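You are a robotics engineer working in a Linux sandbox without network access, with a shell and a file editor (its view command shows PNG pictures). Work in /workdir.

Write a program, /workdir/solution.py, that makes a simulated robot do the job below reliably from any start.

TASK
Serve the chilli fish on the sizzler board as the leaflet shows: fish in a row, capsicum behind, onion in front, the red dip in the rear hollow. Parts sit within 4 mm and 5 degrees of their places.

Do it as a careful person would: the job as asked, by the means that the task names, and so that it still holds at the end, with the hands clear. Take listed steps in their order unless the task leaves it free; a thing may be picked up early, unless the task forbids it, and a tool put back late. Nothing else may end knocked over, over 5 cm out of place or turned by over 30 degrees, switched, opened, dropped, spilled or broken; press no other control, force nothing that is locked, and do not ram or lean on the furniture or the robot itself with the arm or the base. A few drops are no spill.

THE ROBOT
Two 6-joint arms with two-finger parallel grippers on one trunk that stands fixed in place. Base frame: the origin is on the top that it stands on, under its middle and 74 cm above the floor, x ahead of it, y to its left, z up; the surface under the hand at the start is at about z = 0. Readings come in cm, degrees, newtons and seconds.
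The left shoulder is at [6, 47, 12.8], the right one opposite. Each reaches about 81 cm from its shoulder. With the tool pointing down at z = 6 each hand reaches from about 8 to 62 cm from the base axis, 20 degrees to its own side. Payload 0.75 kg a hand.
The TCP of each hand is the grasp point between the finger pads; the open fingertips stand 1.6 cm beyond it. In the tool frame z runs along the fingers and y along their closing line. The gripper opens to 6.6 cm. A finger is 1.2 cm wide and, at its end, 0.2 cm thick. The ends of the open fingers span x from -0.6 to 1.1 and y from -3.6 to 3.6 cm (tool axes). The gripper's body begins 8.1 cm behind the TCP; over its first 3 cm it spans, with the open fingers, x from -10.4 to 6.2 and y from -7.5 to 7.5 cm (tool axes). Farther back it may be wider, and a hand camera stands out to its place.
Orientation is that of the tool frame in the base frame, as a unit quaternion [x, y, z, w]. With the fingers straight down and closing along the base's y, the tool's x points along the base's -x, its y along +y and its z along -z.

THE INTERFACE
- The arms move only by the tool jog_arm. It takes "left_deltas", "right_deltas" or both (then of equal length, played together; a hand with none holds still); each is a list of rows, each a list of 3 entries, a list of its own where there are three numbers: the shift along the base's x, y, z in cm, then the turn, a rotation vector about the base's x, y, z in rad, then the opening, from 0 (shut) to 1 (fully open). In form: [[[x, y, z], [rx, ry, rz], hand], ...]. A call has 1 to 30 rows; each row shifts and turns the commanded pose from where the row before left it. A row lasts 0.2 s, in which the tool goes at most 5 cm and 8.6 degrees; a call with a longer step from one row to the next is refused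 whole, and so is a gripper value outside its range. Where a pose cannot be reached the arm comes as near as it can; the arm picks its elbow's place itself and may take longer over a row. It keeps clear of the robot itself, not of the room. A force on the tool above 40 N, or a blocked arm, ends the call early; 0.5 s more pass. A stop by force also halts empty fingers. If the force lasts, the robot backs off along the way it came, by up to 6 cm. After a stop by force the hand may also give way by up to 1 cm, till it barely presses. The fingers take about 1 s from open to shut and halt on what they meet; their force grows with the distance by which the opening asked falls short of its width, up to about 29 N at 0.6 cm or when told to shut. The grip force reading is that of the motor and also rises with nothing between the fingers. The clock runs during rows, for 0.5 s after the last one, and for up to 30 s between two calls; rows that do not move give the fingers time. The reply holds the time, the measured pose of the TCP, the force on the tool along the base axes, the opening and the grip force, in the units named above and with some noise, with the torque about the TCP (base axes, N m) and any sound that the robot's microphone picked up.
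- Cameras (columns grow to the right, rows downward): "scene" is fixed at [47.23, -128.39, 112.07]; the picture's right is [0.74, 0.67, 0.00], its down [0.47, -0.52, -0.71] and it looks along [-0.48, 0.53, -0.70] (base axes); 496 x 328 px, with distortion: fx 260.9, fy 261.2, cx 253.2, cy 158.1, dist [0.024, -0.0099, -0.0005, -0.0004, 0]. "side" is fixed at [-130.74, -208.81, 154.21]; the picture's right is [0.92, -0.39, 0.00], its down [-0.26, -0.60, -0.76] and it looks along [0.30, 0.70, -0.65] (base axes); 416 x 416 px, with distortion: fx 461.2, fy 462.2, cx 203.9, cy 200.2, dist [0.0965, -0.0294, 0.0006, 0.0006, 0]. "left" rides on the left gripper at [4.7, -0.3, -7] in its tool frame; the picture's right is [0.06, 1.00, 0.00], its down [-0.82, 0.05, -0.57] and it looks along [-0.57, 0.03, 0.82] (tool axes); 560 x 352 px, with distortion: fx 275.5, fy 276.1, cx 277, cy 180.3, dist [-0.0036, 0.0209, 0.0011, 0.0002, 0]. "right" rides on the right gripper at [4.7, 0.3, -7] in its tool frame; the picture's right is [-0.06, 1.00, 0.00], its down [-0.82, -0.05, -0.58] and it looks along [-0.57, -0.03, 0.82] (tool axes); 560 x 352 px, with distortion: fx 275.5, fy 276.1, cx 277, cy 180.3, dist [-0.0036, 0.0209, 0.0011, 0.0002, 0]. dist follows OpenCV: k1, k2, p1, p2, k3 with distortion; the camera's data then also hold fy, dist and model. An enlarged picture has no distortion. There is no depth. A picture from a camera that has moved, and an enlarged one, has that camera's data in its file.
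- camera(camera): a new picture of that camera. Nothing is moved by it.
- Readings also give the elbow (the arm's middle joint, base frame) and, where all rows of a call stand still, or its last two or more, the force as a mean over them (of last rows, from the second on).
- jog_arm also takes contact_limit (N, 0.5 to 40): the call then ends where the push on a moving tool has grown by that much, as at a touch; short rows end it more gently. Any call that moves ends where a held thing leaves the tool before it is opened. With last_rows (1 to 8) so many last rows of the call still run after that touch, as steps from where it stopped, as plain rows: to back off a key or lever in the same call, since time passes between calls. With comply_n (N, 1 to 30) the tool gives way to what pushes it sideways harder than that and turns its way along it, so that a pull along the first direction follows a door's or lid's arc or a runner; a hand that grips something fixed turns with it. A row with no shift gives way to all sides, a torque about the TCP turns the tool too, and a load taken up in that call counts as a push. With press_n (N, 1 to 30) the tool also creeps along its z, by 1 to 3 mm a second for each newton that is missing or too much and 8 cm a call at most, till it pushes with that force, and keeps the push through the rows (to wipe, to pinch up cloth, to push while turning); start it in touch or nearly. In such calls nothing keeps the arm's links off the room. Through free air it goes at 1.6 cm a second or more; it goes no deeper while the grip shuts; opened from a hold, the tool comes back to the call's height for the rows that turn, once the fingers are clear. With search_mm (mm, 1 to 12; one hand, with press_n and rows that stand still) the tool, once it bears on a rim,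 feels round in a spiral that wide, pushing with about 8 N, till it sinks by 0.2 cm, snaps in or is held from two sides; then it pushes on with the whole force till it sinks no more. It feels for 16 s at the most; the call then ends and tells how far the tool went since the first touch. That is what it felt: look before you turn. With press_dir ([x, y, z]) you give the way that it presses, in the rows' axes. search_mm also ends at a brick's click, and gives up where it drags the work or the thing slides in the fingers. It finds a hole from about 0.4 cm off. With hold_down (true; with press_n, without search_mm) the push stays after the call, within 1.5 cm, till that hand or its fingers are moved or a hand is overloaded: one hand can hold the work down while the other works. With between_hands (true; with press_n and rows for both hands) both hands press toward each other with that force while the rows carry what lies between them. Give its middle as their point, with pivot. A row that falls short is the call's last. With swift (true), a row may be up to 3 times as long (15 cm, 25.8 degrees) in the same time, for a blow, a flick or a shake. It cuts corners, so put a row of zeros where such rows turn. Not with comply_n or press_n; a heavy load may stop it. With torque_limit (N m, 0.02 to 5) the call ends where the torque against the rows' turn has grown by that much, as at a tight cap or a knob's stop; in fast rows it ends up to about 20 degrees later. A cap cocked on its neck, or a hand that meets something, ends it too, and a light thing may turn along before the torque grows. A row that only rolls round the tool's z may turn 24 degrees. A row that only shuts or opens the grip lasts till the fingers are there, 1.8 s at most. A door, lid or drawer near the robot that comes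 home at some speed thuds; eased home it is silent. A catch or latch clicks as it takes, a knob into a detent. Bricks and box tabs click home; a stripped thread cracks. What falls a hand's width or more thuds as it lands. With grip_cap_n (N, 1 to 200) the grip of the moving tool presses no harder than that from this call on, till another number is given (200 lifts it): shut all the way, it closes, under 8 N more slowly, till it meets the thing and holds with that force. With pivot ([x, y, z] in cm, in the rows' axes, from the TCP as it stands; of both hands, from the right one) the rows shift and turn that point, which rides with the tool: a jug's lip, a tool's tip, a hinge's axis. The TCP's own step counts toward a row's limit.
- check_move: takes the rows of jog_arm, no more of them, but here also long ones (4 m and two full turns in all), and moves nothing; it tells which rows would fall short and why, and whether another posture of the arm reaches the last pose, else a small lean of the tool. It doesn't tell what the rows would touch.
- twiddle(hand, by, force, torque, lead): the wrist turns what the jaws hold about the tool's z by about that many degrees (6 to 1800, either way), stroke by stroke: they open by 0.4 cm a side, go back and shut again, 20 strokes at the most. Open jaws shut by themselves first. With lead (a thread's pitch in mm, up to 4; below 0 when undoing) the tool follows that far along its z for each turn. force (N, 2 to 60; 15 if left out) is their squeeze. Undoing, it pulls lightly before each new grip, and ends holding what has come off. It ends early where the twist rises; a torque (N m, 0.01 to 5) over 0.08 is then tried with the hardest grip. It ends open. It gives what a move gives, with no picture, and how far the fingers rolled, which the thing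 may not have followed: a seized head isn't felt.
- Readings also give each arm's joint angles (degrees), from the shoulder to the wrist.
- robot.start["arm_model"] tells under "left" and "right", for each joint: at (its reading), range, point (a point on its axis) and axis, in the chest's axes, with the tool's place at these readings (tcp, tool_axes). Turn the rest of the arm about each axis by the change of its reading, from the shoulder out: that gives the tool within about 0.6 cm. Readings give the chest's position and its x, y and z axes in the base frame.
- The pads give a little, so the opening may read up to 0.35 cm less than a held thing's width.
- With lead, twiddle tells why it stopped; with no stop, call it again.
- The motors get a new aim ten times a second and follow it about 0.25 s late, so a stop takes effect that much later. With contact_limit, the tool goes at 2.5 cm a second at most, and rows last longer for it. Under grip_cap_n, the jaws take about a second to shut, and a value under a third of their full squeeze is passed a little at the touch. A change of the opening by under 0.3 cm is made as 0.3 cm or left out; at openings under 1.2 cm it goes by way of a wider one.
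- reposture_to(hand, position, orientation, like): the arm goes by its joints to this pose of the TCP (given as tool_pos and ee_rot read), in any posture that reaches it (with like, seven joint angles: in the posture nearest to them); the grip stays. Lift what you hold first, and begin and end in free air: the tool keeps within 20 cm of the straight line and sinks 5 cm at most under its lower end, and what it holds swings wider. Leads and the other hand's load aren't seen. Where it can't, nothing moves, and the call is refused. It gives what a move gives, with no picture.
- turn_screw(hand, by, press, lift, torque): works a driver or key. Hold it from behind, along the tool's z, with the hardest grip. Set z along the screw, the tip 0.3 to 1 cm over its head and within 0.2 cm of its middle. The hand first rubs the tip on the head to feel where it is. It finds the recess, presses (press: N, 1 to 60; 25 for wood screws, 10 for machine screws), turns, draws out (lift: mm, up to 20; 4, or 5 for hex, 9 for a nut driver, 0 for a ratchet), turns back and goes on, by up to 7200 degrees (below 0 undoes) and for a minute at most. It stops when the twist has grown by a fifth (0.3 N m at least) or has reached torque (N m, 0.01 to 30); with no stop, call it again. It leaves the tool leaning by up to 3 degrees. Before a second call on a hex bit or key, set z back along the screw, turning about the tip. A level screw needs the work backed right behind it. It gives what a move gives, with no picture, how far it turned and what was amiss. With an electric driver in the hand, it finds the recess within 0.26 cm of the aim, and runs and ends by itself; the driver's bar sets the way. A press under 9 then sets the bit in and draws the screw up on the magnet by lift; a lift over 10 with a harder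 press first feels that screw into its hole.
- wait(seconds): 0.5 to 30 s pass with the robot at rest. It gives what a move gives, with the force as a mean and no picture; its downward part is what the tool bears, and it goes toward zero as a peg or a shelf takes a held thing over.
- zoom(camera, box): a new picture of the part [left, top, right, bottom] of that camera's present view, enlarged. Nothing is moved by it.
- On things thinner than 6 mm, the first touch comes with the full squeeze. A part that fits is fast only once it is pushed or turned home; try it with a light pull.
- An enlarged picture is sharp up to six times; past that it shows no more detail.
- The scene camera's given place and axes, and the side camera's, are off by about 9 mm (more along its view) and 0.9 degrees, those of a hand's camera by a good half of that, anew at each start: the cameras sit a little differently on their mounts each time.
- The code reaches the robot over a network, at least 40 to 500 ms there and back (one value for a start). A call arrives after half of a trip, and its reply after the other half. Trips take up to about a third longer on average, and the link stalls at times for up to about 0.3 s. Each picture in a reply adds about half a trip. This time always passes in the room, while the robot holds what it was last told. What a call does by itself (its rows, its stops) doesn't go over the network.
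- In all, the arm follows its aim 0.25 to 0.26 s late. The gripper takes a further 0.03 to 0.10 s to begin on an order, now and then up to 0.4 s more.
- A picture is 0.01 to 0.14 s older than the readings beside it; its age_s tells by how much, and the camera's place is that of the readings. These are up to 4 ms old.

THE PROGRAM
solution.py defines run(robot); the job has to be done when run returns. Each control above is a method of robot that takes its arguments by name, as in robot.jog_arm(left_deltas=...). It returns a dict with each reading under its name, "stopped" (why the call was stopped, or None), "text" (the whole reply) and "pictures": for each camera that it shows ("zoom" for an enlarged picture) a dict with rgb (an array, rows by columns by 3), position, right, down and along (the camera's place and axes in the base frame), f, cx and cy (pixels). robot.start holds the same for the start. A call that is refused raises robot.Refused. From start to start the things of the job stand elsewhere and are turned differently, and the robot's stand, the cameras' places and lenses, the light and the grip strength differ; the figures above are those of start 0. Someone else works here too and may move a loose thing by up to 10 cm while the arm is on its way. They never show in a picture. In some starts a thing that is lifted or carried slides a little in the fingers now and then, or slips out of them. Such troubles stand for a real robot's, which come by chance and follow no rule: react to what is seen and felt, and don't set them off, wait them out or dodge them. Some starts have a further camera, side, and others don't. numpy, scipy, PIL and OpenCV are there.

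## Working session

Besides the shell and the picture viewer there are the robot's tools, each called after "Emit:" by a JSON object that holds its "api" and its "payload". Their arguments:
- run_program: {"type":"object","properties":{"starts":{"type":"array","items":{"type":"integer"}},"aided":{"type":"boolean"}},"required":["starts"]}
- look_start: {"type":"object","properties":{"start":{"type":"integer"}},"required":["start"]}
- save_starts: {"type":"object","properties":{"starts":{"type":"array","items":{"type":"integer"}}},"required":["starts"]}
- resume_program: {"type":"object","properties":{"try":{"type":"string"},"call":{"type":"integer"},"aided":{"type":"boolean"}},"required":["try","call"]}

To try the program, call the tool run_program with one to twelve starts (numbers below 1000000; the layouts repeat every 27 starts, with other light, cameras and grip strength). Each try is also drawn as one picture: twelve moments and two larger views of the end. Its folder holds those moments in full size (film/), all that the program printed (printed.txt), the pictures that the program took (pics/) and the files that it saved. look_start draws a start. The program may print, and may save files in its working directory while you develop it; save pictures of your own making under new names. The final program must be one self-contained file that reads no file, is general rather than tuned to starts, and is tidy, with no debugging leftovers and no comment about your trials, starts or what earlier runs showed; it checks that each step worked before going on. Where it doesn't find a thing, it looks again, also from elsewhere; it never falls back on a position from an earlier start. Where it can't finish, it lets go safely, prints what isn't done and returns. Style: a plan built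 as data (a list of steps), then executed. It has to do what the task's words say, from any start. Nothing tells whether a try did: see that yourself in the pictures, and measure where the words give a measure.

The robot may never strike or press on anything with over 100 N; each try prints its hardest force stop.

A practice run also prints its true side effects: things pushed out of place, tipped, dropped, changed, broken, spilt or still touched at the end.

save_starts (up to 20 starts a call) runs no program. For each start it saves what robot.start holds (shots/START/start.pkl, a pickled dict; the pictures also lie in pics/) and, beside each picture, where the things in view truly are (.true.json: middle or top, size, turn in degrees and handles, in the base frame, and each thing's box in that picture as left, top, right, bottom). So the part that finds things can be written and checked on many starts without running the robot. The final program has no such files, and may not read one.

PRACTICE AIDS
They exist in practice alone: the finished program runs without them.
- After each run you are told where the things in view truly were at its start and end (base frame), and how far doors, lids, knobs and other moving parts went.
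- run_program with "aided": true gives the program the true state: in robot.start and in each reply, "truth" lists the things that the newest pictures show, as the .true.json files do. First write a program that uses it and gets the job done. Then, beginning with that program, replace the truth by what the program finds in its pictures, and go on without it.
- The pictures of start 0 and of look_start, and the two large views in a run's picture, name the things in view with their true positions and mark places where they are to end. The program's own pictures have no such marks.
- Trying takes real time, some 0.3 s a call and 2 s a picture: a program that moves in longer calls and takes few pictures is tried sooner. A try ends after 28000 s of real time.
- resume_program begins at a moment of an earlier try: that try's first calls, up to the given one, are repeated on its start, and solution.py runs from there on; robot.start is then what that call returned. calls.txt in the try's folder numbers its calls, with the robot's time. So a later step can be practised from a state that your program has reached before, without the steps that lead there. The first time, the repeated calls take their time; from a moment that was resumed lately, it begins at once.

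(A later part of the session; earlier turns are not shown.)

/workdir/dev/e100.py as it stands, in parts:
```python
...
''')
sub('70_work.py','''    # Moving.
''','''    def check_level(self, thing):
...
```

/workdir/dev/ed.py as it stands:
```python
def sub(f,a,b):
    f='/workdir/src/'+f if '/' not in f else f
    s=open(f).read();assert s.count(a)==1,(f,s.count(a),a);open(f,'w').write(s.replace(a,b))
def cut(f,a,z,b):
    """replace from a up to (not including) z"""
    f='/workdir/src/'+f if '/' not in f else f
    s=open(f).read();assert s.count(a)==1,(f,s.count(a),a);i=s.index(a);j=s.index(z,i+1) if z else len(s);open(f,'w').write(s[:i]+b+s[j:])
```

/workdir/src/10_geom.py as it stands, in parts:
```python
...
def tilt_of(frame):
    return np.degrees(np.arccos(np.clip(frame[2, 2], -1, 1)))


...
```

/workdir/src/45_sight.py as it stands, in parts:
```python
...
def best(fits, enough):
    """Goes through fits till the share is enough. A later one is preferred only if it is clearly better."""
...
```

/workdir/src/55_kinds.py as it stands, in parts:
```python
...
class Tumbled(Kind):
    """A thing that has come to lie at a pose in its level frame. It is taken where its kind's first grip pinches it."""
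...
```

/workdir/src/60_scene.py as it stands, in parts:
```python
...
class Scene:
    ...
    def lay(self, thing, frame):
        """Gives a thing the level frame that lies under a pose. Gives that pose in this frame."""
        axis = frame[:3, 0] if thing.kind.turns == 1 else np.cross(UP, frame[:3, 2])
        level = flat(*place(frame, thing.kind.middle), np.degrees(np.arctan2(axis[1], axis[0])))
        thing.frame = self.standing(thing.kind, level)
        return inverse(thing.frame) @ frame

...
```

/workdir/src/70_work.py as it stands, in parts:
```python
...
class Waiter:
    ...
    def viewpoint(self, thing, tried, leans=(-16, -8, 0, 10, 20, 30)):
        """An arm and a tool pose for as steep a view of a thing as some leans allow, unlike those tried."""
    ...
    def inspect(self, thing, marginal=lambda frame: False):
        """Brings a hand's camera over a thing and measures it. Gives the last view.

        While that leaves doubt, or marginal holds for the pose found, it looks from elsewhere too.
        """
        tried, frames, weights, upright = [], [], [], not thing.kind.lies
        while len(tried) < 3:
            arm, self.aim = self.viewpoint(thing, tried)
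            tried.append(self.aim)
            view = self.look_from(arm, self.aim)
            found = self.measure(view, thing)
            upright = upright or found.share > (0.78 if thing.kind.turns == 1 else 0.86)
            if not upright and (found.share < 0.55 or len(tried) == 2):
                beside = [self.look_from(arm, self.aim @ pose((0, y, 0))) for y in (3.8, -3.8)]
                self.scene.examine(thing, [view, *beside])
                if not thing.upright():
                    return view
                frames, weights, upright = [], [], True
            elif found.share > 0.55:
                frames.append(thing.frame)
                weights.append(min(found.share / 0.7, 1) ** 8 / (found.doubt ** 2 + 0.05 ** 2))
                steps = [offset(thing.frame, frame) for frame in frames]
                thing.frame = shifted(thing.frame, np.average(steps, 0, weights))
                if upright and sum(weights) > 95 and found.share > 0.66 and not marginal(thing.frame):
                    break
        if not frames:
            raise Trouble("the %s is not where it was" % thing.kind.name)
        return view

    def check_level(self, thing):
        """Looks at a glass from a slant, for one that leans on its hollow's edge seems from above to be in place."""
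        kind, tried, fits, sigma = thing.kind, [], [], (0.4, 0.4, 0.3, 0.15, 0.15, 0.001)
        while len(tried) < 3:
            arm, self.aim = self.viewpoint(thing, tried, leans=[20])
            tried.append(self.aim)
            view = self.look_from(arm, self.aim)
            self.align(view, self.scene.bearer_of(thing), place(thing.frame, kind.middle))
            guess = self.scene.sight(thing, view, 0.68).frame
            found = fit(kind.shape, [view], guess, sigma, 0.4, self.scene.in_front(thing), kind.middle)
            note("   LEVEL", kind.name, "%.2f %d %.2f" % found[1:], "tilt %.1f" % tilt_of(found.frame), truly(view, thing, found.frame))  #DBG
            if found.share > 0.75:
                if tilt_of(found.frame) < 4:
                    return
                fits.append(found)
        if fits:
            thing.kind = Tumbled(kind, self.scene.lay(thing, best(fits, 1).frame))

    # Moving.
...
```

Emit:
{"api": "run_program", "payload": {"starts": [1081,33,47,1088], "aided": true}}

```text
start 1081: the program ran to its end; ended at 1099 s after 699 calls; force stops 0; side effects: none; picture: runs/029_start1081/film.png
truly, at the start (base frame, cm): wooden sizzler board middle [33.7, 3.3, 1.0], turned -92.0 degrees; black sizzler dish middle [38.5, 41.8, 1.4], turned 0.0 degrees; glazed chilli fish piece middle [28.0, -24.4, 1.6], turned -10.0 degrees; glazed chilli fish piece middle [28.2, -30.8, 1.6], turned 15.0 degrees; glazed chilli fish piece middle [28.1, -37.4, 1.6], turned -20.0 degrees; glazed chilli fish piece middle [35.3, -24.6, 1.6], turned 10.0 degrees; glazed chilli fish piece middle [35.5, -31.1, 1.6], turned -5.0 degrees; capsicum chunk middle [43.3, -34.2, 1.3], turned 178.0 degrees; capsicum chunk middle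 [49.3, -33.5, 1.3], turned 43.0 degrees; red onion chunk middle [49.8, -22.0, 1.3], turned -57.0 degrees; red onion chunk middle [47.1, -28.6, 1.3], turned -179.0 degrees; glass of chilli dip middle [48.3, 30.3, 2.1], turned -90.0 degrees; glass of soy dip middle [39.3, 30.3, 2.1], turned -90.0 degrees; lime half middle [30.0, 30.3, 1.5], turned -90.0 degrees; black handled serving spoon middle [43.1, -39.4, 1.1], turned -180.0 degrees; white food tray middle [38.5, -31.6, 0.7], turned -90.0 degrees
truly, at the end (base frame, cm): wooden sizzler board middle [33.7, 3.3, 1.0], turned -92.0 degrees; black sizzler dish middle [36.4, 7.7, 2.4], turned -91.0 degrees; glazed chilli fish piece middle [28.0, -24.4, 1.6], turned -10.0 degrees; glazed chilli fish piece middle [28.2, -30.8, 1.6], turned 15.0 degrees; glazed chilli fish piece middle [28.1, -37.4, 1.6], turned -20.0 degrees; glazed chilli fish piece middle [35.3, -24.6, 1.6], turned 10.0 degrees; glazed chilli fish piece middle [35.5, -31.1, 1.6], turned -5.0 degrees; capsicum chunk middle [43.3, -34.2, 1.3], turned 178.0 degrees; capsicum chunk middle [49.3, -33.5, 1.3], turned 43.0 degrees; red onion chunk middle [47.1, -28.6, 1.3], turned -179.0 degrees; glass of chilli dip middle [40.1, -10.7, 3.1], turned 141.0 degrees; glass of soy dip middle [33.1, -10.4, 3.1], turned 120.0 degrees; lime half middle [26.2, -10.4, 2.5], turned -24.0 degrees; black handled serving spoon middle [43.1, -39.4, 1.1], turned -180.0 degrees; grey serving tray middle [38.5, 38.2, 0.7], turned -90.0 degrees; white food tray middle [38.5, -31.6, 0.7], turned -90.0 degrees

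start 33: the program ran to its end; ended at 1328 s after 736 calls; force stops 0; side effects: none; picture: runs/029_start33/film.png
truly, at the start (base frame, cm): wooden sizzler board middle [31.6, -1.9, 1.0], turned -94.0 degrees; black sizzler dish middle [33.0, 36.9, 1.4], turned 1.0 degrees; glazed chilli fish piece middle [22.9, -30.6, 1.6], turned -9.0 degrees; glazed chilli fish piece middle [23.2, -37.0, 1.6], turned 16.0 degrees; glazed chilli fish piece middle [23.2, -43.6, 1.6], turned -19.0 degrees; glazed chilli fish piece middle [30.2, -30.6, 1.6], turned 11.0 degrees; glazed chilli fish piece middle [30.5, -37.1, 1.6], turned -4.0 degrees; capsicum chunk middle [36.9, -30.0, 1.3], turned -74.0 degrees; capsicum chunk middle [38.2, -36.5, 1.3], turned -168.0 degrees; red onion chunk middle [42.8, -29.3, 1.3], turned -122.0 degrees; red onion chunk middle [43.5, -36.4, 1.3], turned -99.0 degrees; glass of chilli dip middle [42.9, 25.5, 2.1], turned -89.0 degrees; glass of soy dip middle [33.9, 25.4, 2.1], turned -89.0 degrees; lime half middle [24.6, 25.3, 1.5], turned -89.0 degrees; black handled serving spoon middle [38.2, -45.3, 1.1], turned -179.0 degrees; white food tray middle [33.5, -37.6, 0.7], turned -89.0 degrees
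truly, at the end (base frame, cm): wooden sizzler board middle [31.6, -2.0, 1.0], turned -94.0 degrees; black sizzler dish middle [34.5, 2.4, 2.4], turned -94.0 degrees; glazed chilli fish piece middle [22.9, -30.6, 1.6], turned -9.0 degrees; glazed chilli fish piece middle [23.2, -37.0, 1.6], turned 16.0 degrees; glazed chilli fish piece middle [23.2, -43.6, 1.6], turned -19.0 degrees; glazed chilli fish piece middle [30.2, -30.6, 1.6], turned 11.0 degrees; glazed chilli fish piece middle [30.5, -37.1, 1.6], turned -4.0 degrees; capsicum chunk middle [36.9, -30.0, 1.3], turned -74.0 degrees; capsicum chunk middle [38.2, -36.5, 1.3], turned -168.0 degrees; red onion chunk middle [42.8, -29.3, 1.3], turned -122.0 degrees; red onion chunk middle [43.5, -36.4, 1.3], turned -99.0 degrees; glass of chilli dip middle [37.2, -16.3, 3.1], turned 66.0 degrees; glass of soy dip middle [30.5, -15.6, 3.1], turned 71.0 degrees; lime half middle [23.5, -15.1, 2.5], turned -20.0 degrees; black handled serving spoon middle [38.2, -45.3, 1.1], turned -179.0 degrees; white food tray middle [33.5, -37.6, 0.7], turned -89.0 degrees

start 47: the program ran to its end; ended at 1324 s after 861 calls; force stops 0; side effects: none; picture: runs/029_start47/film.png
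truly, at the start (base frame, cm): wooden sizzler board middle [29.3, -0.5, 1.0], turned -91.0 degrees; black sizzler dish middle [32.0, 35.8, 1.4], turned 2.0 degrees; glazed chilli fish piece middle [22.3, -32.4, 1.6], turned -12.0 degrees; glazed chilli fish piece middle [22.2, -38.8, 1.6], turned 13.0 degrees; glazed chilli fish piece middle [21.8, -45.3, 1.6], turned -22.0 degrees; glazed chilli fish piece middle [29.7, -34.0, 1.6], turned -170.0 degrees; glazed chilli fish piece middle [29.5, -39.4, 1.6], turned -7.0 degrees; capsicum chunk middle [36.3, -32.6, 1.3], turned -77.0 degrees; capsicum chunk middle [36.0, -39.1, 1.3], turned -102.0 degrees; red onion chunk middle [43.3, -31.6, 1.3], turned -160.0 degrees; red onion chunk middle [43.4, -41.2, 1.3], turned -74.0 degrees; glass of chilli dip middle [42.2, 24.6, 2.1], turned -88.0 degrees; glass of soy dip middle [33.2, 24.3, 2.1], turned -88.0 degrees; lime half middle [23.9, 24.0, 1.5], turned -88.0 degrees; black handled serving spoon middle [36.7, -48.0, 1.1], turned 178.0 degrees; white food tray middle [32.5, -40.0, 0.7], turned -92.0 degrees
truly, at the end (base frame, cm): wooden sizzler board middle [29.3, -0.5, 1.0], turned -91.0 degrees; black sizzler dish middle [32.0, 4.0, 2.4], turned -91.0 degrees; glazed chilli fish piece middle [22.3, -32.4, 1.6], turned -12.0 degrees; glazed chilli fish piece middle [22.2, -38.8, 1.6], turned 13.0 degrees; glazed chilli fish piece middle [21.8, -45.3, 1.6], turned -22.0 degrees; glazed chilli fish piece middle [29.7, -34.0, 1.6], turned -170.0 degrees; glazed chilli fish piece middle [29.5, -39.4, 1.6], turned -7.0 degrees; capsicum chunk middle [36.3, -32.6, 1.3], turned -77.0 degrees; capsicum chunk middle [36.0, -39.1, 1.3], turned -102.0 degrees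; red onion chunk middle [43.3, -31.6, 1.3], turned -160.0 degrees; red onion chunk middle [43.4, -41.2, 1.3], turned -74.0 degrees; glass of chilli dip middle [35.8, -14.5, 3.1], turned 14.0 degrees; glass of soy dip middle [29.0, -14.4, 3.1], turned -91.0 degrees; lime half middle [22.0, -14.3, 2.5], turned 164.0 degrees; black handled serving spoon middle [36.7, -48.0, 1.1], turned 178.0 degrees; white food tray middle [32.5, -40.0, 0.7], turned -92.0 degrees

start 1088: the program ran to its end; ended at 1271 s after 709 calls; force stops 0; side effects: none; picture: runs/029_start1088/film.png
truly, at the start (base frame, cm): wooden sizzler board middle [30.1, -2.9, 1.0], turned -92.0 degrees; black sizzler dish middle [33.6, 38.7, 1.4], turned -10.0 degrees; glazed chilli fish piece middle [22.0, -28.3, 1.6], turned -10.0 degrees; glazed chilli fish piece middle [22.2, -34.7, 1.6], turned 15.0 degrees; glazed chilli fish piece middle [22.0, -41.3, 1.6], turned -20.0 degrees; glazed chilli fish piece middle [29.3, -28.5, 1.6], turned 10.0 degrees; glazed chilli fish piece middle [29.5, -35.0, 1.6], turned -5.0 degrees; capsicum chunk middle [42.9, -35.5, 1.3], turned 78.0 degrees; capsicum chunk middle [33.5, -49.2, 0.9], turned -109.0 degrees; red onion chunk middle [35.3, -25.4, 1.3], turned -151.0 degrees; red onion chunk middle [36.9, -35.2, 1.3], turned 178.0 degrees; glass of chilli dip middle [41.2, 25.6, 2.1], turned -100.0 degrees; glass of soy dip middle [32.4, 27.2, 2.1], turned -100.0 degrees; lime half middle [23.2, 28.9, 1.5], turned -100.0 degrees; black handled serving spoon middle [37.0, -43.3, 1.1], turned -180.0 degrees; white food tray middle [32.5, -35.5, 0.7], turned -90.0 degrees
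truly, at the end (base frame, cm): wooden sizzler board middle [30.1, -2.9, 1.0], turned -92.0 degrees; black sizzler dish middle [32.8, 1.6, 2.4], turned -92.0 degrees; glazed chilli fish piece middle [22.0, -28.3, 1.6], turned -10.0 degrees; glazed chilli fish piece middle [22.2, -34.7, 1.6], turned 15.0 degrees; glazed chilli fish piece middle [22.0, -41.3, 1.6], turned -20.0 degrees; glazed chilli fish piece middle [29.3, -28.5, 1.6], turned 10.0 degrees; glazed chilli fish piece middle [29.5, -35.0, 1.6], turned -5.0 degrees; capsicum chunk middle [42.9, -35.5, 1.3], turned 78.0 degrees; capsicum chunk middle [33.5, -49.2, 0.9], turned -109.0 degrees; red onion chunk middle [35.3, -25.4, 1.3], turned -151.0 degrees; red onion chunk middle [36.9, -35.2, 1.3], turned 178.0 degrees; glass of chilli dip middle [36.4, -17.1, 3.1], turned -101.0 degrees; glass of soy dip middle [29.6, -16.7, 3.1], turned 176.0 degrees; lime half middle [22.6, -16.5, 2.5], turned -24.0 degrees; black handled serving spoon middle [37.0, -43.3, 1.1], turned -180.0 degrees; white food tray middle [32.5, -35.5, 0.7], turned -90.0 degrees
```

```bash
cd /workdir; for r in runs/029_*; do echo == $r; grep -E "LEVEL|CHECK (soy|chil)|SPOIL|TROUBLE|CRASH|examine|FINAL|UNSERVE" $r/notes.txt | sed -E 's/ +LEVEL (\w+) dip (\S+) (\S+) \S+ tilt (\S+).*tilt ([0-9]+) pic.*/[\2\/\3 \4 vs \5]/; s/CHECK (..)\w* dip (\S+) (\S+) \S+ t=\S+/\1 \2 \3/' | tr '\n' ' ' | sed 's/SPOIL/\nSPOIL/g'; echo; done
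```

```text
== runs/029_start1081
so 0 41.37 far [0.86/49 2.3 vs 0] so 1 0.04 (0.0 0.1 0.0|0|0) 
SPOIL [0.94/48 2.3 vs 0] so 0 0.17 (0.0 0.3 0.0|0|0) [0.95/48 2.4 vs 0] so 0 0.17 (0.0 0.3 0.0|0|0) 
SPOIL [0.74/47 11.4 vs 11] [0.93/50 7.5 vs 11] [0.90/47 11.0 vs 11] so 0 0.46 (-0.1 0.5 -0.3|0|11) so 1 16.28 far [0.94/48 2.4 vs 0] so 2 0.12 (-0.1 0.1 0.0|0|0) [0.94/48 2.1 vs 0] so 0 0.12 (-0.1 0.1 0.0|0|0) 
SPOIL [0.93/48 8.6 vs 8] [0.86/49 6.1 vs 8] [0.95/49 5.5 vs 8] so 0 0.43 (-0.1 0.1 -0.3|0|8) so 1 16.21 far [0.95/48 2.3 vs 0] so 2 0.17 (-0.1 0.1 0.0|0|0) ch 0 41.89 far ch 1 15.11 far [0.99/47 1.0 vs 0] ch 2 0.17 (-0.1 0.2 0.0|0|0) 
SPOIL [0.99/47 1.1 vs 0] ch 0 0.12 (0.2 0.1 0.0|0|0) [0.99/47 0.8 vs 0] ch 0 0.13 (0.2 0.1 0.0|0|0) 
SPOIL [0.95/45 11.3 vs 12] [0.88/48 10.7 vs 12] [0.98/48 9.7 vs 12] ch 0 0.33 (0.1 0.5 -0.3|0|12) ch 1 13.37 far [0.99/47 1.0 vs 0] ch 2 0.16 (-0.1 0.1 0.0|0|0) [0.99/47 1.0 vs 0] ch 0 0.17 (-0.1 0.1 0.0|0|0) 
SPOIL [0.78/49 11.2 vs 11] [0.95/49 10.0 vs 11] [0.99/46 10.8 vs 11] ch 0 0.46 (-0.3 0.3 -0.4|0|11) ch 1 13.57 far [0.99/47 1.1 vs 0] ch 2 0.08 (-0.0 0.1 0.0|0|0) [0.84/49 2.6 vs 0] so 0 0.17 (-0.1 0.1 0.0|0|0) [0.96/47 1.4 vs 0] ch 0 0.08 (-0.0 0.1 0.0|0|0) FINAL di(0.0 -0.1 0.0|1|0) so(-0.1 0.1 0.0|0|0) ch(-0.0 0.1 0.0|0|0) li(0.2 -0.0 0.0|0|0) t=1098 spent 9 cpu 55 
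== runs/029_start1088
so 0 44.03 far so 1 8.93 far [0.86/49 2.4 vs 0] so 2 0.15 (0.0 -0.0 0.0|0|0) 
SPOIL [0.90/46 9.4 vs 8] [0.70/50 5.4 vs 8] [0.94/51 3.6 vs 8] so 0 0.10 (0.1 0.1 -0.3|0|8) [0.95/50 3.8 vs 8] so 0 0.14 (0.1 0.1 -0.3|0|8) 
SPOIL [0.94/50 10.8 vs 14] [0.43/50 8.7 vs 14] [0.48/49 5.4 vs 14] so 0 0.50 (0.4 -0.0 -0.5|0|14) so 1 17.10 far [0.96/48 2.8 vs 0] so 2 0.15 (-0.2 0.1 0.0|0|0) [0.96/48 3.0 vs 0] so 0 0.18 (-0.2 0.1 0.0|0|0) 
SPOIL [0.94/49 2.9 vs 0] so 0 0.20 (0.0 0.2 0.0|0|0) ch 0 42.88 far ch 1 15.30 far [0.99/47 1.1 vs 0] ch 2 0.09 (-0.0 0.1 0.0|0|0) 
SPOIL [0.98/47 7.1 vs 7] [0.93/48 6.2 vs 7] [0.89/49 6.9 vs 7] ch 0 0.26 (-0.1 0.1 -0.2|0|7) ch 1 12.79 far [0.99/47 1.0 vs 0] ch 2 0.00 (0.1 0.2 0.0|0|0) [0.99/47 1.0 vs 0] ch 0 0.01 (0.1 0.2 0.0|0|0) 
SPOIL [0.99/47 1.2 vs 0] ch 0 0.21 (-0.1 -0.0 0.0|0|0) [0.99/47 1.1 vs 0] ch 0 0.21 (-0.1 -0.0 0.0|0|0) 
SPOIL [0.95/44 10.7 vs 11] [0.96/45 11.5 vs 11] [0.99/49 9.9 vs 11] ch 0 0.16 (0.4 0.2 -0.4|0|11) TROUBLE chilli dip the chilli dip is not where it was [0.94/46 12.2 vs 11] [0.52/47 5.5 vs 11] [0.95/37 11.0 vs 11] ch 0 0.24 (0.4 0.2 -0.4|0|11) ch 1 12.65 far [0.89/47 0.8 vs 0] ch 2 0.13 (0.2 -0.0 0.0|0|0) [0.84/49 2.4 vs 0] so 0 0.12 (0.0 0.2 0.0|0|0) [0.88/47 0.5 vs 0] ch 0 0.17 (0.2 -0.0 0.0|0|0) FINAL di(-0.1 -0.1 0.0|0|0) so(0.0 0.2 0.0|0|0) ch(0.2 -0.0 0.0|0|0) li(0.1 -0.0 0.0|0|0) t=1270 spent 14 cpu 57 
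== runs/029_start33
so 0 41.36 far so 1 8.98 far [0.92/49 2.2 vs 0] so 2 0.14 (-0.0 -0.2 0.0|0|0) 
SPOIL [0.94/49 2.1 vs 0] so 0 0.14 (-0.1 0.1 0.0|0|0) [0.92/49 2.1 vs 0] so 0 0.14 (-0.1 0.1 0.0|0|0) 
SPOIL [0.96/50 7.1 vs 10] [0.87/49 10.6 vs 10] [0.63/51 6.4 vs 10] so 0 0.31 (0.2 -0.0 -0.3|0|10) TROUBLE soy dip the right arm was stopped (stopped in row 10 (right hand): the held thing left the tool; the commanded pose is now the measured one) so 0 3.62 far [0.93/49 2.2 vs 0] so 1 0.16 (-0.1 -0.0 0.0|0|0) 
SPOIL [0.96/50 6.8 vs 10] [0.92/50 8.4 vs 10] [0.70/47 7.6 vs 10] so 0 0.35 (0.1 0.1 -0.2|0|10) so 1 56.99 far so 2 8.91 far [0.93/49 2.1 vs 0] so 3 0.16 (-0.2 0.1 0.0|0|0) ch 0 42.20 far ch 1 15.31 far [0.88/47 0.2 vs 0] ch 2 0.19 (0.2 -0.0 0.0|0|0) 
SPOIL [1.00/47 1.1 vs 0] ch 0 0.12 (0.1 -0.2 0.0|0|0) [0.99/47 1.0 vs 0] ch 0 0.13 (0.1 -0.2 0.0|0|0) 
SPOIL [0.99/45 7.3 vs 7] [0.97/48 6.5 vs 7] [0.93/49 6.9 vs 7] ch 0 0.21 (-0.1 -0.1 -0.3|0|7) ch 1 15.25 far [1.00/47 0.7 vs 0] ch 2 0.08 (-0.0 -0.1 0.0|0|0) [0.99/47 0.8 vs 0] ch 0 0.08 (-0.0 -0.1 0.0|0|0) 
SPOIL [0.99/47 0.9 vs 0] ch 0 0.19 (0.1 -0.2 0.0|0|0) [0.90/48 2.0 vs 0] so 0 0.15 (-0.2 0.1 0.0|0|0) [0.89/48 0.5 vs 0] ch 0 0.21 (0.1 -0.2 0.0|0|0) FINAL di(-0.1 -0.0 0.0|0|0) so(-0.2 0.1 0.0|0|0) ch(0.1 -0.2 0.0|0|0) li(-0.2 -0.2 0.0|0|0) t=1327 spent 10 cpu 54 
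== runs/029_start47
so 0 39.10 far [0.85/49 1.5 vs 0] so 1 0.10 (0.1 0.1 0.0|0|0) 
SPOIL [0.55/50 4.6 vs 11] [0.77/48 8.9 vs 11] [0.96/49 7.9 vs 11] so 0 0.47 (-0.3 -0.2 -0.3|0|11)    examine soy dip best 0.76 tilt 7 upright 0.76 [28.53 40.37  0.41] TRUE-est [-0.13 -0.38  0.  ] yaw 152.6 tilt 0 pic 233 so 1 54.46 far [0.85/49 1.5 vs 0] so 2 0.06 (0.0 0.0 0.0|0|0) [0.81/49 1.4 vs 0] so 0 0.06 (0.0 0.0 0.0|0|0) 
SPOIL [0.96/51 8.1 vs 12] [0.86/48 11.1 vs 12] [0.51/51 2.8 vs 12] so 0 0.52 (-0.4 -0.1 -0.2|0|12)    examine soy dip best 0.75 tilt 6 upright 0.75 [28.45 40.48  0.44] TRUE-est [ 0.24 -0.49 -0.03] yaw -23.7 tilt 0 pic 341 so 1 54.53 far [0.85/49 1.7 vs 0] so 2 0.09 (0.1 0.0 0.0|0|0) [0.86/49 1.4 vs 0] so 0 0.08 (0.1 0.0 0.0|0|0) 
SPOIL [0.94/49 4.6 vs 7] [0.89/49 6.0 vs 7] [0.78/47 7.5 vs 7] so 0 0.32 (0.1 0.0 -0.2|0|7) so 1 8.83 far [0.95/48 1.8 vs 0] so 2 0.15 (0.1 0.1 0.0|0|0) ch 0 39.77 far ch 1 15.35 far [0.87/48 0.2 vs 0] ch 2 0.17 (0.2 0.0 0.0|0|0) 
SPOIL [0.96/47 9.5 vs 10] [0.98/42 9.5 vs 10] [0.99/45 9.9 vs 10] ch 0 0.40 (-0.2 -0.1 -0.2|0|10) ch 1 15.41 far [0.87/47 0.4 vs 0] ch 2 0.17 (0.1 0.1 0.0|0|0) [0.86/47 0.6 vs 0] ch 0 0.18 (0.1 0.1 0.0|0|0) 
SPOIL [0.99/47 1.1 vs 0] ch 0 0.11 (0.2 -0.1 0.0|0|0) [0.99/47 1.0 vs 0] ch 0 0.12 (0.2 -0.1 0.0|0|0) 
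SPOIL [0.97/45 10.2 vs 11] [0.99/41 9.4 vs 11] [0.99/46 10.6 vs 11] ch 0 0.30 (-0.0 -0.4 -0.3|0|11) ch 1 15.30 far [0.87/47 0.5 vs 0] ch 2 0.11 (0.1 -0.1 0.0|0|0) TROUBLE lime the lime is not where it was [0.85/49 1.4 vs 0] so 0 0.14 (0.1 0.1 0.0|0|0) [0.89/47 0.2 vs 0] ch 0 0.12 (0.1 -0.1 0.0|0|0) FINAL di(-0.0 0.0 0.0|0|0) so(0.1 0.1 0.0|0|0) ch(0.1 -0.1 0.0|0|0) li(0.1 -0.1 0.0|0|0) t=1323 spent 13 cpu 66 
```

```bash
cd /workdir; grep -B14 -A1 "TROUBLE" runs/029_start33/notes.txt | cut -c1-200; grep -B8 -A30 "TROUBLE" runs/029_start47/notes.txt | grep -vE "^keep (board|tray|dish|caps|onion|fish|spoon)" | cut -c1-200;  grep -B12 "TROUBLE" runs/029_start1088/notes.txt | cut -c1-200
```

```text
CHECK soy dip 0 0.31 -103.1 t=519 (0.2 -0.0 -0.3|0|10)
LEG right [ 0.   -0.07  3.54] 5.50 tip 2.89 lean 5 cost 11.1 [ 30.7  -16.27] -> [ 23.08 -10.8    1.88] -94 tilt 7
   align dish 0.99 108 0.09 [ 0.01  0.16  0.01 -0.04 -0.03  0.25]
   align board 0.96 54 0.07 [-0.02 -0.15  0.03 -0.05  0.03  0.03]
   home soy dip 0.88 51 0.02 [ 30.61 -16.02   1.28] 169.6 TRUE-est [-0.07 -0.21  0.13] yaw -17.8 tilt 10 pic 285
   align dish 0.99 52 0.10 [ 0.09 -0.07 -0.02 -0.09 -0.08 -0.07]
   align board 0.91 43 0.11 [-0.03 -0.22  0.02 -0.01  0.01  0.17]
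   home soy dip 0.68 51 0.02 [ 30.63 -16.12   1.41] 160.1 TRUE-est [-0.09 -0.1   0.  ] yaw -8.4 tilt 10 pic 289
   align dish 0.99 40 0.09 [ 0.1   0.09  0.01 -0.   -0.09 -0.1 ]
   align board 1.00 26 0.17 [-0.04 -0.21 -0.   -0.01  0.04  0.11]
   home soy dip 0.74 51 0.02 [ 30.65 -16.14   1.44] 153.4 TRUE-est [-0.1  -0.07 -0.04] yaw -1.6 tilt 10 pic 291
  at Room(opening=0.7, keep=0.35, cost=0.0) [ 0.04  0.07  0.21  0.01 -0.    0.01] [-1.6 -1.9  0.8]
  shut 5.47 5.50 10.10
   feel 0.86 48 0.03 [ 0.05  0.02  0.14 -1.5   0.13 -0.03] tilt 1.3 gap 5.47 TRUE-est [-0.11  0.14 -0.18] yaw -2.7 tilt 10 pic 295
TROUBLE soy dip the right arm was stopped (stopped in row 10 (right hand): the held thing left the tool; the commanded pose is now the measured one)
keep board [0.85]
   align board 0.98 52 0.06 [ 0.04 -0.16 -0.   -0.01  0.01  0.07]
   measure chilli dip 0.98 51 0.01 [ 35.97 -14.59   1.26] -60.9 TRUE-est [-0.02  0.02  0.14] yaw 75.0 tilt 0 pic 746
   align dish 0.99 93 0.15 [-0.01  0.14  0.02  0.15 -0.05 -0.35]
   align board 0.93 105 0.04 [-0.04 -0.12 -0.06 -0.07 -0.28  0.11]
   LEVEL chilli dip 0.87 47 0.09 tilt 0.5 TRUE-est [ 0.09 -0.24  0.25] yaw 75.0 tilt 0 pic 748
CHECK chilli dip 2 0.11 30.0 t=1145 (0.1 -0.1 0.0|0|0)
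   align tray 0.95 48 0.09 [-0.05  0.03  0.    0.05 -0.05 -0.12]
   measure lime 0.20 50 0.06 [25.77 24.2   0.41] 7.1 TRUE-est [-0.59  4.12 -0.01] yaw -146.0 tilt 0 pic 751
TROUBLE lime the lime is not where it was
find tray 0.74 [32.4 32.4] 0.96
find tray 0.51 [ 32.8 -41.2] 0.56
find tray 0.36 [40.4  4.4] 0.26
find tray 0.41 [ 36.  -38.8] 0.41
find tray 0.36 [35.6 29.2] 0.53
find tray 0.35 [37.2  1.2] 0.29
keep chilli dip [0.8]
keep soy dip [0.78]
keep lime [0.1]
find lime 0.94 [25.2 28.4] 0.94
SURVEY, missing []
   align tray 0.96 51 0.06 [-0.06 -0.04  0.02  0.02 -0.18 -0.04]
   measure lime 0.97 50 0.01 [25.24 28.59  0.27] 11.3 TRUE-est [-0.02 -0.27  0.13] yaw -150.3 tilt 0 pic 785
CHECK lime 0 42.96 102.3 t=1199 far
LEG left [0.  0.  1.9] 4.05 tip 1.31 lean -20 cost 8.9 [25.24 28.59] -> [ 22.17 -14.26   1.4 ] -76 tilt 0
   home lime 0.98 50 0.07 [25.32 28.67  0.35] 11.3 TRUE-est [-0.1  -0.36  0.05] yaw -150.3 tilt 0 pic 787
   home lime 0.99 50 0.04 [25.32 28.61  0.4 ] 11.3 TRUE-est [-0.1  -0.29 -0.  ] yaw -150.3 tilt 0 pic 790
   home lime 0.93 50 0.04 [25.22 28.59  0.42] 11.3 TRUE-est [ 0.   -0.28 -0.02] yaw -150.3 tilt 0 pic 792
  at Room(opening=0.7, keep=0.35, cost=0.0) [ 0.06 -0.01  0.14 -0.   -0.    0.  ] [ 0.9 -0.3  1.3]
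  shut 3.65 4.05 4.70
   feel 0.89 29 0.09 [ 0.1   0.02 -0.03 -0.26 -0.23 -0.  ] tilt 0.7 gap 3.65 TRUE-est [-0.14 -0.24 -0.03] yaw -150.6 tilt 0 pic 796
   feel 0.64 27 0.13 [ 0.06 -0.06 -0.18 39.24  4.29  0.95] tilt 40.0 gap 3.65 TRUE-est [-0.27 -0.45  0.02] yaw -151.0 tilt 1 pic 798
   align dish 0.00 0 0.30 [0. 0. 0. 0. 0. 0.]
   LEVEL chilli dip 0.99 49 0.08 tilt 9.9 TRUE-est [-0.06  0.09  0.08] yaw 101.0 tilt 11 pic 562
CHECK chilli dip 0 0.16 -68.2 t=988 (0.4 0.2 -0.4|0|11)
LEG right [-0.   -0.11  3.31] 5.50 tip 2.66 lean 5 cost 5.7 [ 36.21 -16.67] -> [ 42.08 -28.53   0.53] 0 tilt 10
   align dish 0.00 0 0.30 [0. 0. 0. 0. 0. 0.]
   align board 0.89 58 0.09 [ 0.06  0.09 -0.    0.04 -0.01 -0.07]
   home chilli dip 0.99 51 0.02 [ 36.28 -17.03   1.47] -160.7 TRUE-est [ 0.17 -0.17 -0.03] yaw -160.4 tilt 11 pic 564
   align dish 0.00 0 0.30 [0. 0. 0. 0. 0. 0.]
   align board 0.75 27 0.11 [ 0.05  0.32 -0.04  0.06  0.04  0.16]
   home chilli dip 0.68 51 0.05 [ 36.22 -17.08   1.46] -150.8 TRUE-est [ 0.22 -0.12 -0.02] yaw -170.3 tilt 11 pic 567
   align dish 0.00 0 0.30 [0. 0. 0. 0. 0. 0.]
   align board 0.49 12 0.13 [-0.01  0.3  -0.05  0.09 -0.03 -0.04]
   home chilli dip 0.34 51 0.06 [ 36.21 -16.7    1.45] -139.8 TRUE-est [ 0.24 -0.5  -0.01] yaw 178.7 tilt 11 pic 569
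TROUBLE chilli dip the chilli dip is not where it was
```

```bash
cd /workdir; cat > dev/e101.py <<'E'
from ed import *
sub('70_work.py','''        while len(tried) < 3:
            arm, self.aim = self.viewpoint(thing, tried, leans=[20])''','''        while len(tried) < 4 and len(frames) < 2:
            arm, self.aim = self.viewpoint(thing, tried, leans=[20])''')
sub('70_work.py','''kind, tried, fits, sigma = thing.kind, [], [], (0.4''','''kind, tried, frames, sigma = thing.kind, [], [], (0.4''')
sub('70_work.py','''            if found.share > 0.75:
                if tilt_of(found.frame) < 4:
                    return
                fits.append(found)
        if fits:
            thing.kind = Tumbled(kind, self.scene.lay(thing, best(fits, 1).frame))
''','''            if found.share > 0.75:
                frames.append(found.frame)
        if frames and np.mean([tilt_of(frame) for frame in frames]) > 4.2:
            thing.kind = Tumbled(kind, self.scene.lay(thing, max(frames, key=tilt_of)))
''')
E
PYTHONPATH=dev python3 dev/e101.py; cat src/10_geom.py src/30_view.py src/50_calib.py
```

```text
import collections
import contextlib
import copy
import itertools

import cv2
import numpy as np
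from scipy import ndimage
from scipy.spatial.transform import Rotation


# ------------------------------------------------------------------ geometry
# Poses are 4 x 4 matrices in cm; yaws are in degrees.

UP = np.array([0.0, 0.0, 1.0])
DOWN = np.diag([-1.0, 1.0, -1.0])


def turn(rotvec):
    return cv2.Rodrigues(np.asarray(rotvec, float))[0]


def rotvec_of(matrix):
    return Rotation.from_matrix(matrix[:3, :3]).as_rotvec()


def pose(position=(0, 0, 0), rotation=np.eye(3)):
    result = np.eye(4)
    result[:3, :3], result[:3, 3] = rotation, position
    return result


def flat(x=0.0, y=0.0, z=0.0, yaw=0.0):
    """The pose of something that stands level."""
    return pose((x, y, z), turn(UP * np.radians(yaw)))


def inverse(frame):
    return pose(-frame[:3, :3].T @ frame[:3, 3], frame[:3, :3].T)


def place(frame, points):
    return np.asarray(points, float) @ frame[:3, :3].T + frame[:3, 3]


def moved(frames, shift):
    result = np.array(frames)
    result[..., :3, 3] += shift
    return result


def offset(frame, goal):
    """Shift and rotation vector from one pose to another, along the base axes."""
    return np.r_[goal[:3, 3] - frame[:3, 3], cv2.Rodrigues(goal[:3, :3] @ frame[:3, :3].T)[0].ravel()]


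def apart(first, second):
    """The level distance between two poses."""
    return np.linalg.norm(first[:2, 3] - second[:2, 3])


def shifted(frame, step):
    """A pose moved by a shift and a rotation vector about its origin, both along the base axes."""
    return pose(frame[:3, 3] + step[:3], turn(step[3:]) @ frame[:3, :3])


def yaw_of(frame):
    return np.degrees(np.arctan2(frame[1, 0] - frame[0, 1], frame[0, 0] + frame[1, 1]))


def tilt_of(frame):
    return np.degrees(np.arccos(np.clip(frame[2, 2], -1, 1)))


def levelled(frame, pivot):
    """A pose set level by turning it about one of its points."""
    return flat(*place(frame, pivot), yaw_of(frame)) @ pose(-np.asarray(pivot, float))


def wrap(angle, period=360.0):
    return (angle + period / 2) % period - period / 2


def twist(first, second):
    """By how many degrees two poses are turned against each other."""
    return abs(wrap(yaw_of(first) - yaw_of(second)))


def unit(vectors):
    return vectors / (np.linalg.norm(vectors, axis=-1, keepdims=True) + 1e-12)


def at_height(points, z):
    return np.c_[points, np.zeros(len(points)) + z]


def tool_pose(position, yaw=0.0, lean=0.0):
    """Fingers down, the camera looking toward yaw; lean tips the fingers that way."""
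    return pose(position, turn(UP * np.radians(yaw)) @ turn([0, -np.radians(lean), 0]) @ DOWN)


# ------------------------------------------------------------------ pictures

# One shut finger in the tool frame: up its outer edge, the tip's corners, up its inner edge.
FINGER = np.array([[1.595, 1.715, -2.027], [0.916, 0.1, 1.473], [0.916, 0, 1.473],
                   [-0.073, 0, 1.473], [-2.318, 0.626, -4.527]])
KNUCKLE = np.array([[2.3, 0.15, -3.85], [2.3, 9.0, -3.85], [0.5, 9.0, -5.5], [0.5, 0.15, -5.5]])


def finger_points(points, gap, side):
    return (points + [0, gap / 2, 0]) * [1, side, 1]


def ramp(values, low, high):
    return np.clip((values - low) / (high - low), 0, 1)


def sample(image, pixels, outside=None):
    options = {"mode": "nearest"} if outside is None else {"cval": outside}
    return ndimage.map_coordinates(image, [pixels[..., 1], pixels[..., 0]], np.float32, order=1, **options)


class View:
    """A hand camera's picture without distortion, with the camera's place and colour maps."""

    def __init__(self, picture, arm):
        self.arm, self.gap = arm, arm.gap
        self.focal, self.centre = picture["f"], np.array([picture["cx"], picture["cy"]])
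        lens = np.array([[self.focal, 0, self.centre[0]], [0, picture.get("fy", self.focal), self.centre[1]], [0, 0, 1]])
        ideal = lens.copy()
        ideal[1, 1] = self.focal
        self.size = picture["rgb"].shape[1::-1]
        maps = cv2.initUndistortRectifyMap(lens, np.array(picture.get("dist", [0] * 5), float), None, ideal,
                                           self.size, cv2.CV_32FC1)
        rgb = cv2.remap(np.ascontiguousarray(picture["rgb"]), *maps, cv2.INTER_LINEAR, borderMode=cv2.BORDER_REPLICATE)
        self.pixels = rgb
        self.reading = arm.solve(camera_pose(picture) @ inverse(arm.given_mount), arm.reading)[0]
        self.maps = {}
        self.update()

    def update(self):
        """Takes up the arm's present calibration and drift."""
        self.tool = self.arm.drift @ self.arm.forward(self.reading + self.arm.bias)[0]
        self.frame = self.tool @ self.arm.mount
        mask = np.zeros(self.size[::-1], np.uint8)
        for side in (1, -1):
            edge = self.project(place(self.tool, finger_points(FINGER, self.gap, side)))
            outline = [edge[1] + 9 * (edge[0] - edge[1]), *edge[1:4], edge[3] + 9 * (edge[4] - edge[3])]
            cv2.fillPoly(mask, [np.int32(outline)], 1)
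            cv2.fillPoly(mask, [np.int32(self.project(place(self.tool, finger_points(KNUCKLE, self.gap, side))))], 1)
        self.hidden = cv2.dilate(mask, np.ones((7, 7), np.uint8))

    @property
    def eye(self):
        return self.frame[:3, 3]

    def local(self, points):
        return (points - self.eye) @ self.frame[:3, :3]

    def project(self, points):
        local = self.local(points)
        return local[..., :2] / np.maximum(local[..., 2:], 0.5) * self.focal + self.centre

    def ground(self, pixels, z):
        """Where the rays through pixels meet the level z."""
        flat_rays = (np.asarray(pixels, float) - self.centre) / self.focal
        rays = flat_rays @ self.frame[:3, :2].T + self.frame[:3, 2]
        return self.eye + rays * ((z - self.eye[2]) / np.minimum(rays[..., 2:], -0.02))

    def sees(self, points):
        return sample(self.hidden, self.project(points), 1) < 0.5

    def slope(self, points, normals):
        """How fast the pixels of points move along their normals as the points move."""
        local = self.local(points)
        depth = np.maximum(local[:, 2:], 0.5)
        rates = np.c_[normals, -(normals * local[:, :2]).sum(1, keepdims=True) / depth] * self.focal / depth
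        return rates @ self.frame[:3, :3].T

    def normals(self, points, tangents):
        """Unit vectors in the picture across an edge: outward, for an outline that runs anticlockwise."""
        along = unit(self.project(points + 0.01 * tangents) - self.project(points))
        return np.c_[-along[:, 1], along[:, 0]]

    def colour(self, name):
        if name not in self.maps:
            self.maps = {name: np.float32(COLOURS[name](Tones(self)))}
        return self.maps[name]


class Tones:
    """The ratios of a view's colours, which do not change with brightness."""

    def __init__(self, view):
        self.rgb, self.hidden = cv2.GaussianBlur(np.float32(view.pixels), (0, 0), 0.8), view.hidden
        self.scale = view.focal / max(view.eye[2], 1)           # pixels to a cm on the table
        red, green, blue = cv2.split(np.log(self.rgb + 8))
        self.warm = red - blue                                  # follows the colour of the light
        self.pink = red - green + 0.6 * (blue - green)          # hardly depends on it
        self.yellow = green - blue
        self.light = green


def wood_map(tones):
    """Warmer than the table top, which is what the palest part of a picture shows. Thin shadows do not count."""
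    lit = (tones.hidden < 0.5) & (tones.light > np.log(50)) & (tones.light < np.log(245)) & (np.abs(tones.pink) < 0.2)
    pale = np.clip(np.percentile(tones.warm[lit], 12), 0.1, 0.5) if lit.sum() > 500 else 0.3
    field = 1.5 * ramp(tones.warm, pale, pale + 0.8) * ramp(tones.pink, -0.3, -0.15)
    return cv2.morphologyEx(np.float32(field), cv2.MORPH_OPEN, disc(2 * min(round(0.2 * tones.scale), 5) + 1))


def disc(size):
    return cv2.getStructuringElement(cv2.MORPH_ELLIPSE, (size, size))


def closed(field, size=9):
    """Fills the streaks that highlights cut into a colour."""
    return cv2.morphologyEx(field, cv2.MORPH_CLOSE, disc(size))


def hue_map(tones, weights, low):
    """A weighted sum of red, green and blue, as a share of the most that is near."""
    field = tones.rgb @ np.float32(weights)
    most = cv2.blur(cv2.dilate(field, np.ones((31, 31), np.uint8)), (31, 31))
    return closed(ramp(field / np.maximum(most, 15), low, 0.85))


def deep_map(field):
    """Much lower than what lies round it."""
    return ramp(closed(field, 61) - field, 0.4, 0.8)


def steel_map(tones):
    """Darker than the table top, and less warm than wood."""
    return -1.2 * ramp(tones.warm, 0.45, 1.05) - np.log(tones.rgb[..., 0] + 8)


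def grey_map(tones):
    """Less red than wood, whether it shines or not; a thin, bright rim counts most."""
    rim = cv2.morphologyEx(np.log(tones.rgb[..., 2] + 8), cv2.MORPH_TOPHAT, disc(7))
    grey = -3 * np.clip(tones.pink, -0.05, 0.3) - 1.2 * ramp(tones.warm, 0.3, 1.05)
    return grey + 0.8 * rim - 0.25 * np.log(tones.rgb[..., 0] + 8)


def tray_map(tones):
    """Less warm than what lies round it."""
    warm = np.clip(tones.warm, -0.1, 0.6)
    return ramp(cv2.GaussianBlur(warm, (0, 0), 12) - cv2.GaussianBlur(warm, (0, 0), 1.5), -0.025, 0.025)


def onion_map(tones):
    """More purple than the picture at large, as both the skin and the pale flesh are."""
    lit = ramp(tones.rgb[..., 0], 45, 65) * (tones.hidden < 0.5)
    purple = cv2.GaussianBlur(0.6 * tones.pink - 0.44 * tones.yellow, (0, 0), 1.0)
    ground = np.clip(np.percentile(purple[lit > 0.5], 75), -0.08, 0.05) if (lit > 0.5).sum() > 500 else 0.0
    flesh = ramp(purple - ground, 0.02, 0.12) * lit * ramp(-tones.yellow, -0.3, -0.2)
    return closed(np.maximum(flesh, ramp(tones.pink, 0.35, 0.5) * ramp(-tones.yellow, -0.05, 0.05)), 5)


def band(values, low, high, soft=0.05):
    return ramp(values, low - soft, low + soft) * ramp(-values, -high - soft, -high + soft)


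COLOURS = {
    # Maps that fall off sharply at a thing's edge.
    "wood": wood_map,
    "pale": lambda tones: ramp(-cv2.GaussianBlur(tones.warm, (0, 0), 1), -0.65, 0) * 5,
    "dark": lambda tones: ramp(-tones.rgb.max(2), -140, 0) * 1.5,
    "red": lambda tones: hue_map(tones, (1, -1.6, 0.6), -0.1),
    "crimson": lambda tones: hue_map(tones, (1, -2.2, 1.2), -0.1),
    "purple": lambda tones: hue_map(tones, (0.6, -1.4, 0.8), 0.1),
    "green": lambda tones: hue_map(tones, (-1, 1, 0), 0.1),
    "bright red": lambda tones: ramp(tones.pink, 0.5, 0.95),
    "flesh": lambda tones: closed(tones.yellow, 7) * 2,
    "pith": lambda tones: np.log(tones.rgb[..., 2] + 8) * 1.5,
    "leaf": lambda tones: ramp(tones.rgb[..., 1], 0, 200) * 1.5 * ramp(-tones.pink, -0.15, 0.0),
    "steel": steel_map,
    "grey": grey_map,
    "light": lambda tones: tones.light,
    # Maps that tell the kinds of things apart.
    "is wood": lambda tones: ramp(wood_map(tones), 0, 0.85),
    "is tray": tray_map,
    "is leaf": lambda tones: band(tones.pink, -0.7, -0.08, 0.03),
    "is fish": lambda tones: closed(ramp(tones.pink, 0.25, 0.35) * ramp(tones.yellow, 0.0, 0.1), 5),
    "is capsicum": lambda tones: closed(ramp(-tones.pink, 0.23, 0.42), 5),
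    "is onion": onion_map,
    "is chilli": lambda tones: ramp(tones.pink, 0.7, 0.85) * ramp(tones.yellow, 0.0, 0.1),
    "is soy": lambda tones: deep_map(tones.light) * band(tones.pink, 0.1, 0.45),
    "is lime": lambda tones: closed(band(tones.pink, -1.0, -0.12, 0.03), 5),
    "is handle": lambda tones: deep_map(-steel_map(tones)) * band(tones.pink, -0.15, 0.15),
    "is cloth": lambda tones: ramp(tones.yellow, 0.6, 0.8) * band(tones.pink, -0.7, 0.2),
}


def find_edges(view, field, points, normals, reach, blocked=None):
    """Seeks where a map falls off along the normals. Gives which points are in view, which were found, and where."""
    pixels = view.project(points)
    steps = np.arange(-reach - 1, reach + 1.01, 0.5)
    lines = pixels[:, None] + steps[:, None] * normals[:, None]
    covered = sample(view.hidden if blocked is None else blocked, lines, 1) > 0.05
    fall = -np.gradient(sample(field, lines), axis=1) * 2
    fall[ndimage.maximum_filter1d(covered, 3, axis=1)] = 0
    best = (fall * (1 - 0.5 * np.abs(steps) / (reach + 1))).argmax(1)
    rows = np.arange(len(best))
    peak = fall[rows, best]
    weights = np.clip(fall - 0.5 * peak[:, None], 0, None) * (np.abs(steps - steps[best, None]) < 3)
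    shift = (weights * steps).sum(1) / (weights.sum(1) + 1e-9)
    near_cover = ndimage.maximum_filter1d(covered, 7, axis=1)
    visible = ~near_cover[:, len(steps) // 2]
    found = (peak > 0.06) & ~near_cover[rows, best] & (best > 0) & (best < len(steps) - 1)
    return visible, found, pixels + shift[:, None] * normals


def robust_step(jacobian, errors, scale, prior_errors, prior_sigma):
    """One Gauss-Newton step that discounts pixel errors beyond scale and keeps near a prior."""
    weights = 1 / (1 + (errors / scale) ** 2) / max(scale, 1.5) ** 2
    stiffness = 1 / np.asarray(prior_sigma, float) ** 2
    normal = jacobian.T @ (jacobian * weights[:, None]) + np.diag(stiffness)
    return -np.linalg.solve(normal, jacobian.T @ (weights * errors) + stiffness * prior_errors)


# ------------------------------------------------------------------ calibration

def finger_edges(gap):
    points, tangents = [], []
    for side in (1, -1):
        corners = finger_points(FINGER, gap, side)
        for start, count, low, high in ((0, 20, 0, 0.96), (2, 6, 0.2, 0.8), (3, 24, 0.03, 1)):
            edge = corners[start + 1] - corners[start]
            points.append(corners[start] + np.linspace(low, high, count)[:, None] * edge)
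            tangents.append(np.tile(edge * side, (count, 1)))
    return np.vstack(points), np.vstack(tangents)


def calibrate_mount(arm, views):
    """Finds how the camera sits on the hand from the fingers' edges. Tells what share of them fit."""
    points, tangents = finger_edges(views[0].gap)
    dark = np.min([view.colour("dark") for view in views], axis=0)
    view, nothing = copy.copy(views[0]), np.zeros(dark.shape, np.uint8)
    view.frame = arm.given_mount
    normals, soft = view.normals(points, tangents), cv2.GaussianBlur(dark, (0, 0), 2)
    grid = np.arange(-1.2, 1.21, 0.15)
    shifts = np.stack(np.meshgrid(grid, grid, 1.4 * grid), -1).reshape(-1, 3)
    pixels = view.project(points - shifts[:, None])
    contrast = (sample(soft, pixels - 4 * normals) - sample(soft, pixels + 4 * normals)).sum(1)
    view.frame = moved(view.frame, shifts[contrast.argmax()])
    for reach in (8, 5, 3, 3):
        normals = view.normals(points, tangents)
        visible, found, pixels = find_edges(view, dark, points, normals, reach, nothing)
        for _ in range(3):
            errors = ((view.project(points) - pixels) * normals).sum(1)[found]
            slope = view.slope(points, normals)[found]
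            jacobian = -np.c_[slope, np.cross(points[found] - view.eye, slope)]
            step = robust_step(jacobian / 0.5, errors / 0.5, reach / 2, offset(arm.given_mount, view.frame),
                               [0.45] * 3 + [0.007] * 3)
            view.frame = shifted(view.frame, step)
    arm.mount = view.frame
    return (np.abs(errors) < 1).sum() / max(visible.sum(), 1)


def calibrate_joints(views, board):
    """Fits the arms' joint biases and the board's pose to the board's outline in all views."""
    arms = list({view.arm.side: view.arm for view in views}.values())
    sigma = np.r_[np.tile(np.radians([1.2, 0.7, 0.7, 3, 2, 4]), len(arms)), 5, 5, 0.3]
    for reach in (24, 24, 16, 10, 6, 4, 3):
        matches = [match_outline(BOARD_SHAPE, "wood", board, view, reach) for view in views]
        for _ in range(3):
            blocks, errors = [], []
            for view, match in zip(views, matches):
                points = place(board, match.points)
                slope = view.slope(points, match.normals)
                _, joints, axes = view.arm.forward(view.reading + view.arm.bias)
                block = np.zeros((len(points), len(sigma)))
                column = 6 * arms.index(view.arm)
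                block[:, column:column + 6] = -(np.cross(axes, points[:, None] - joints) * slope[:, None]).sum(2)
                block[:, -3:] = np.c_[slope[:, :2], np.cross(points - board[:3, 3], slope)[:, 2]]
                blocks.append(block)
                errors.append(((view.project(points) - match.pixels) * match.normals).sum(1))
            prior = np.r_[np.concatenate([arm.bias for arm in arms]), 0, 0, 0]
            step = robust_step(np.vstack(blocks), np.concatenate(errors), max(reach / 4, 1.0), prior, sigma)
            for arm, change in zip(arms, step[:-3].reshape(-1, 6)):
                arm.bias = arm.bias + change
            board = shifted(board, np.r_[step[-3:-1], 0, 0, 0, step[-1]])
            for view in views:
                view.update()
    shares = [(np.abs(error) < 2).sum() / max(match.expected, 1) for error, match in zip(errors, matches)]
    return board, shares
```

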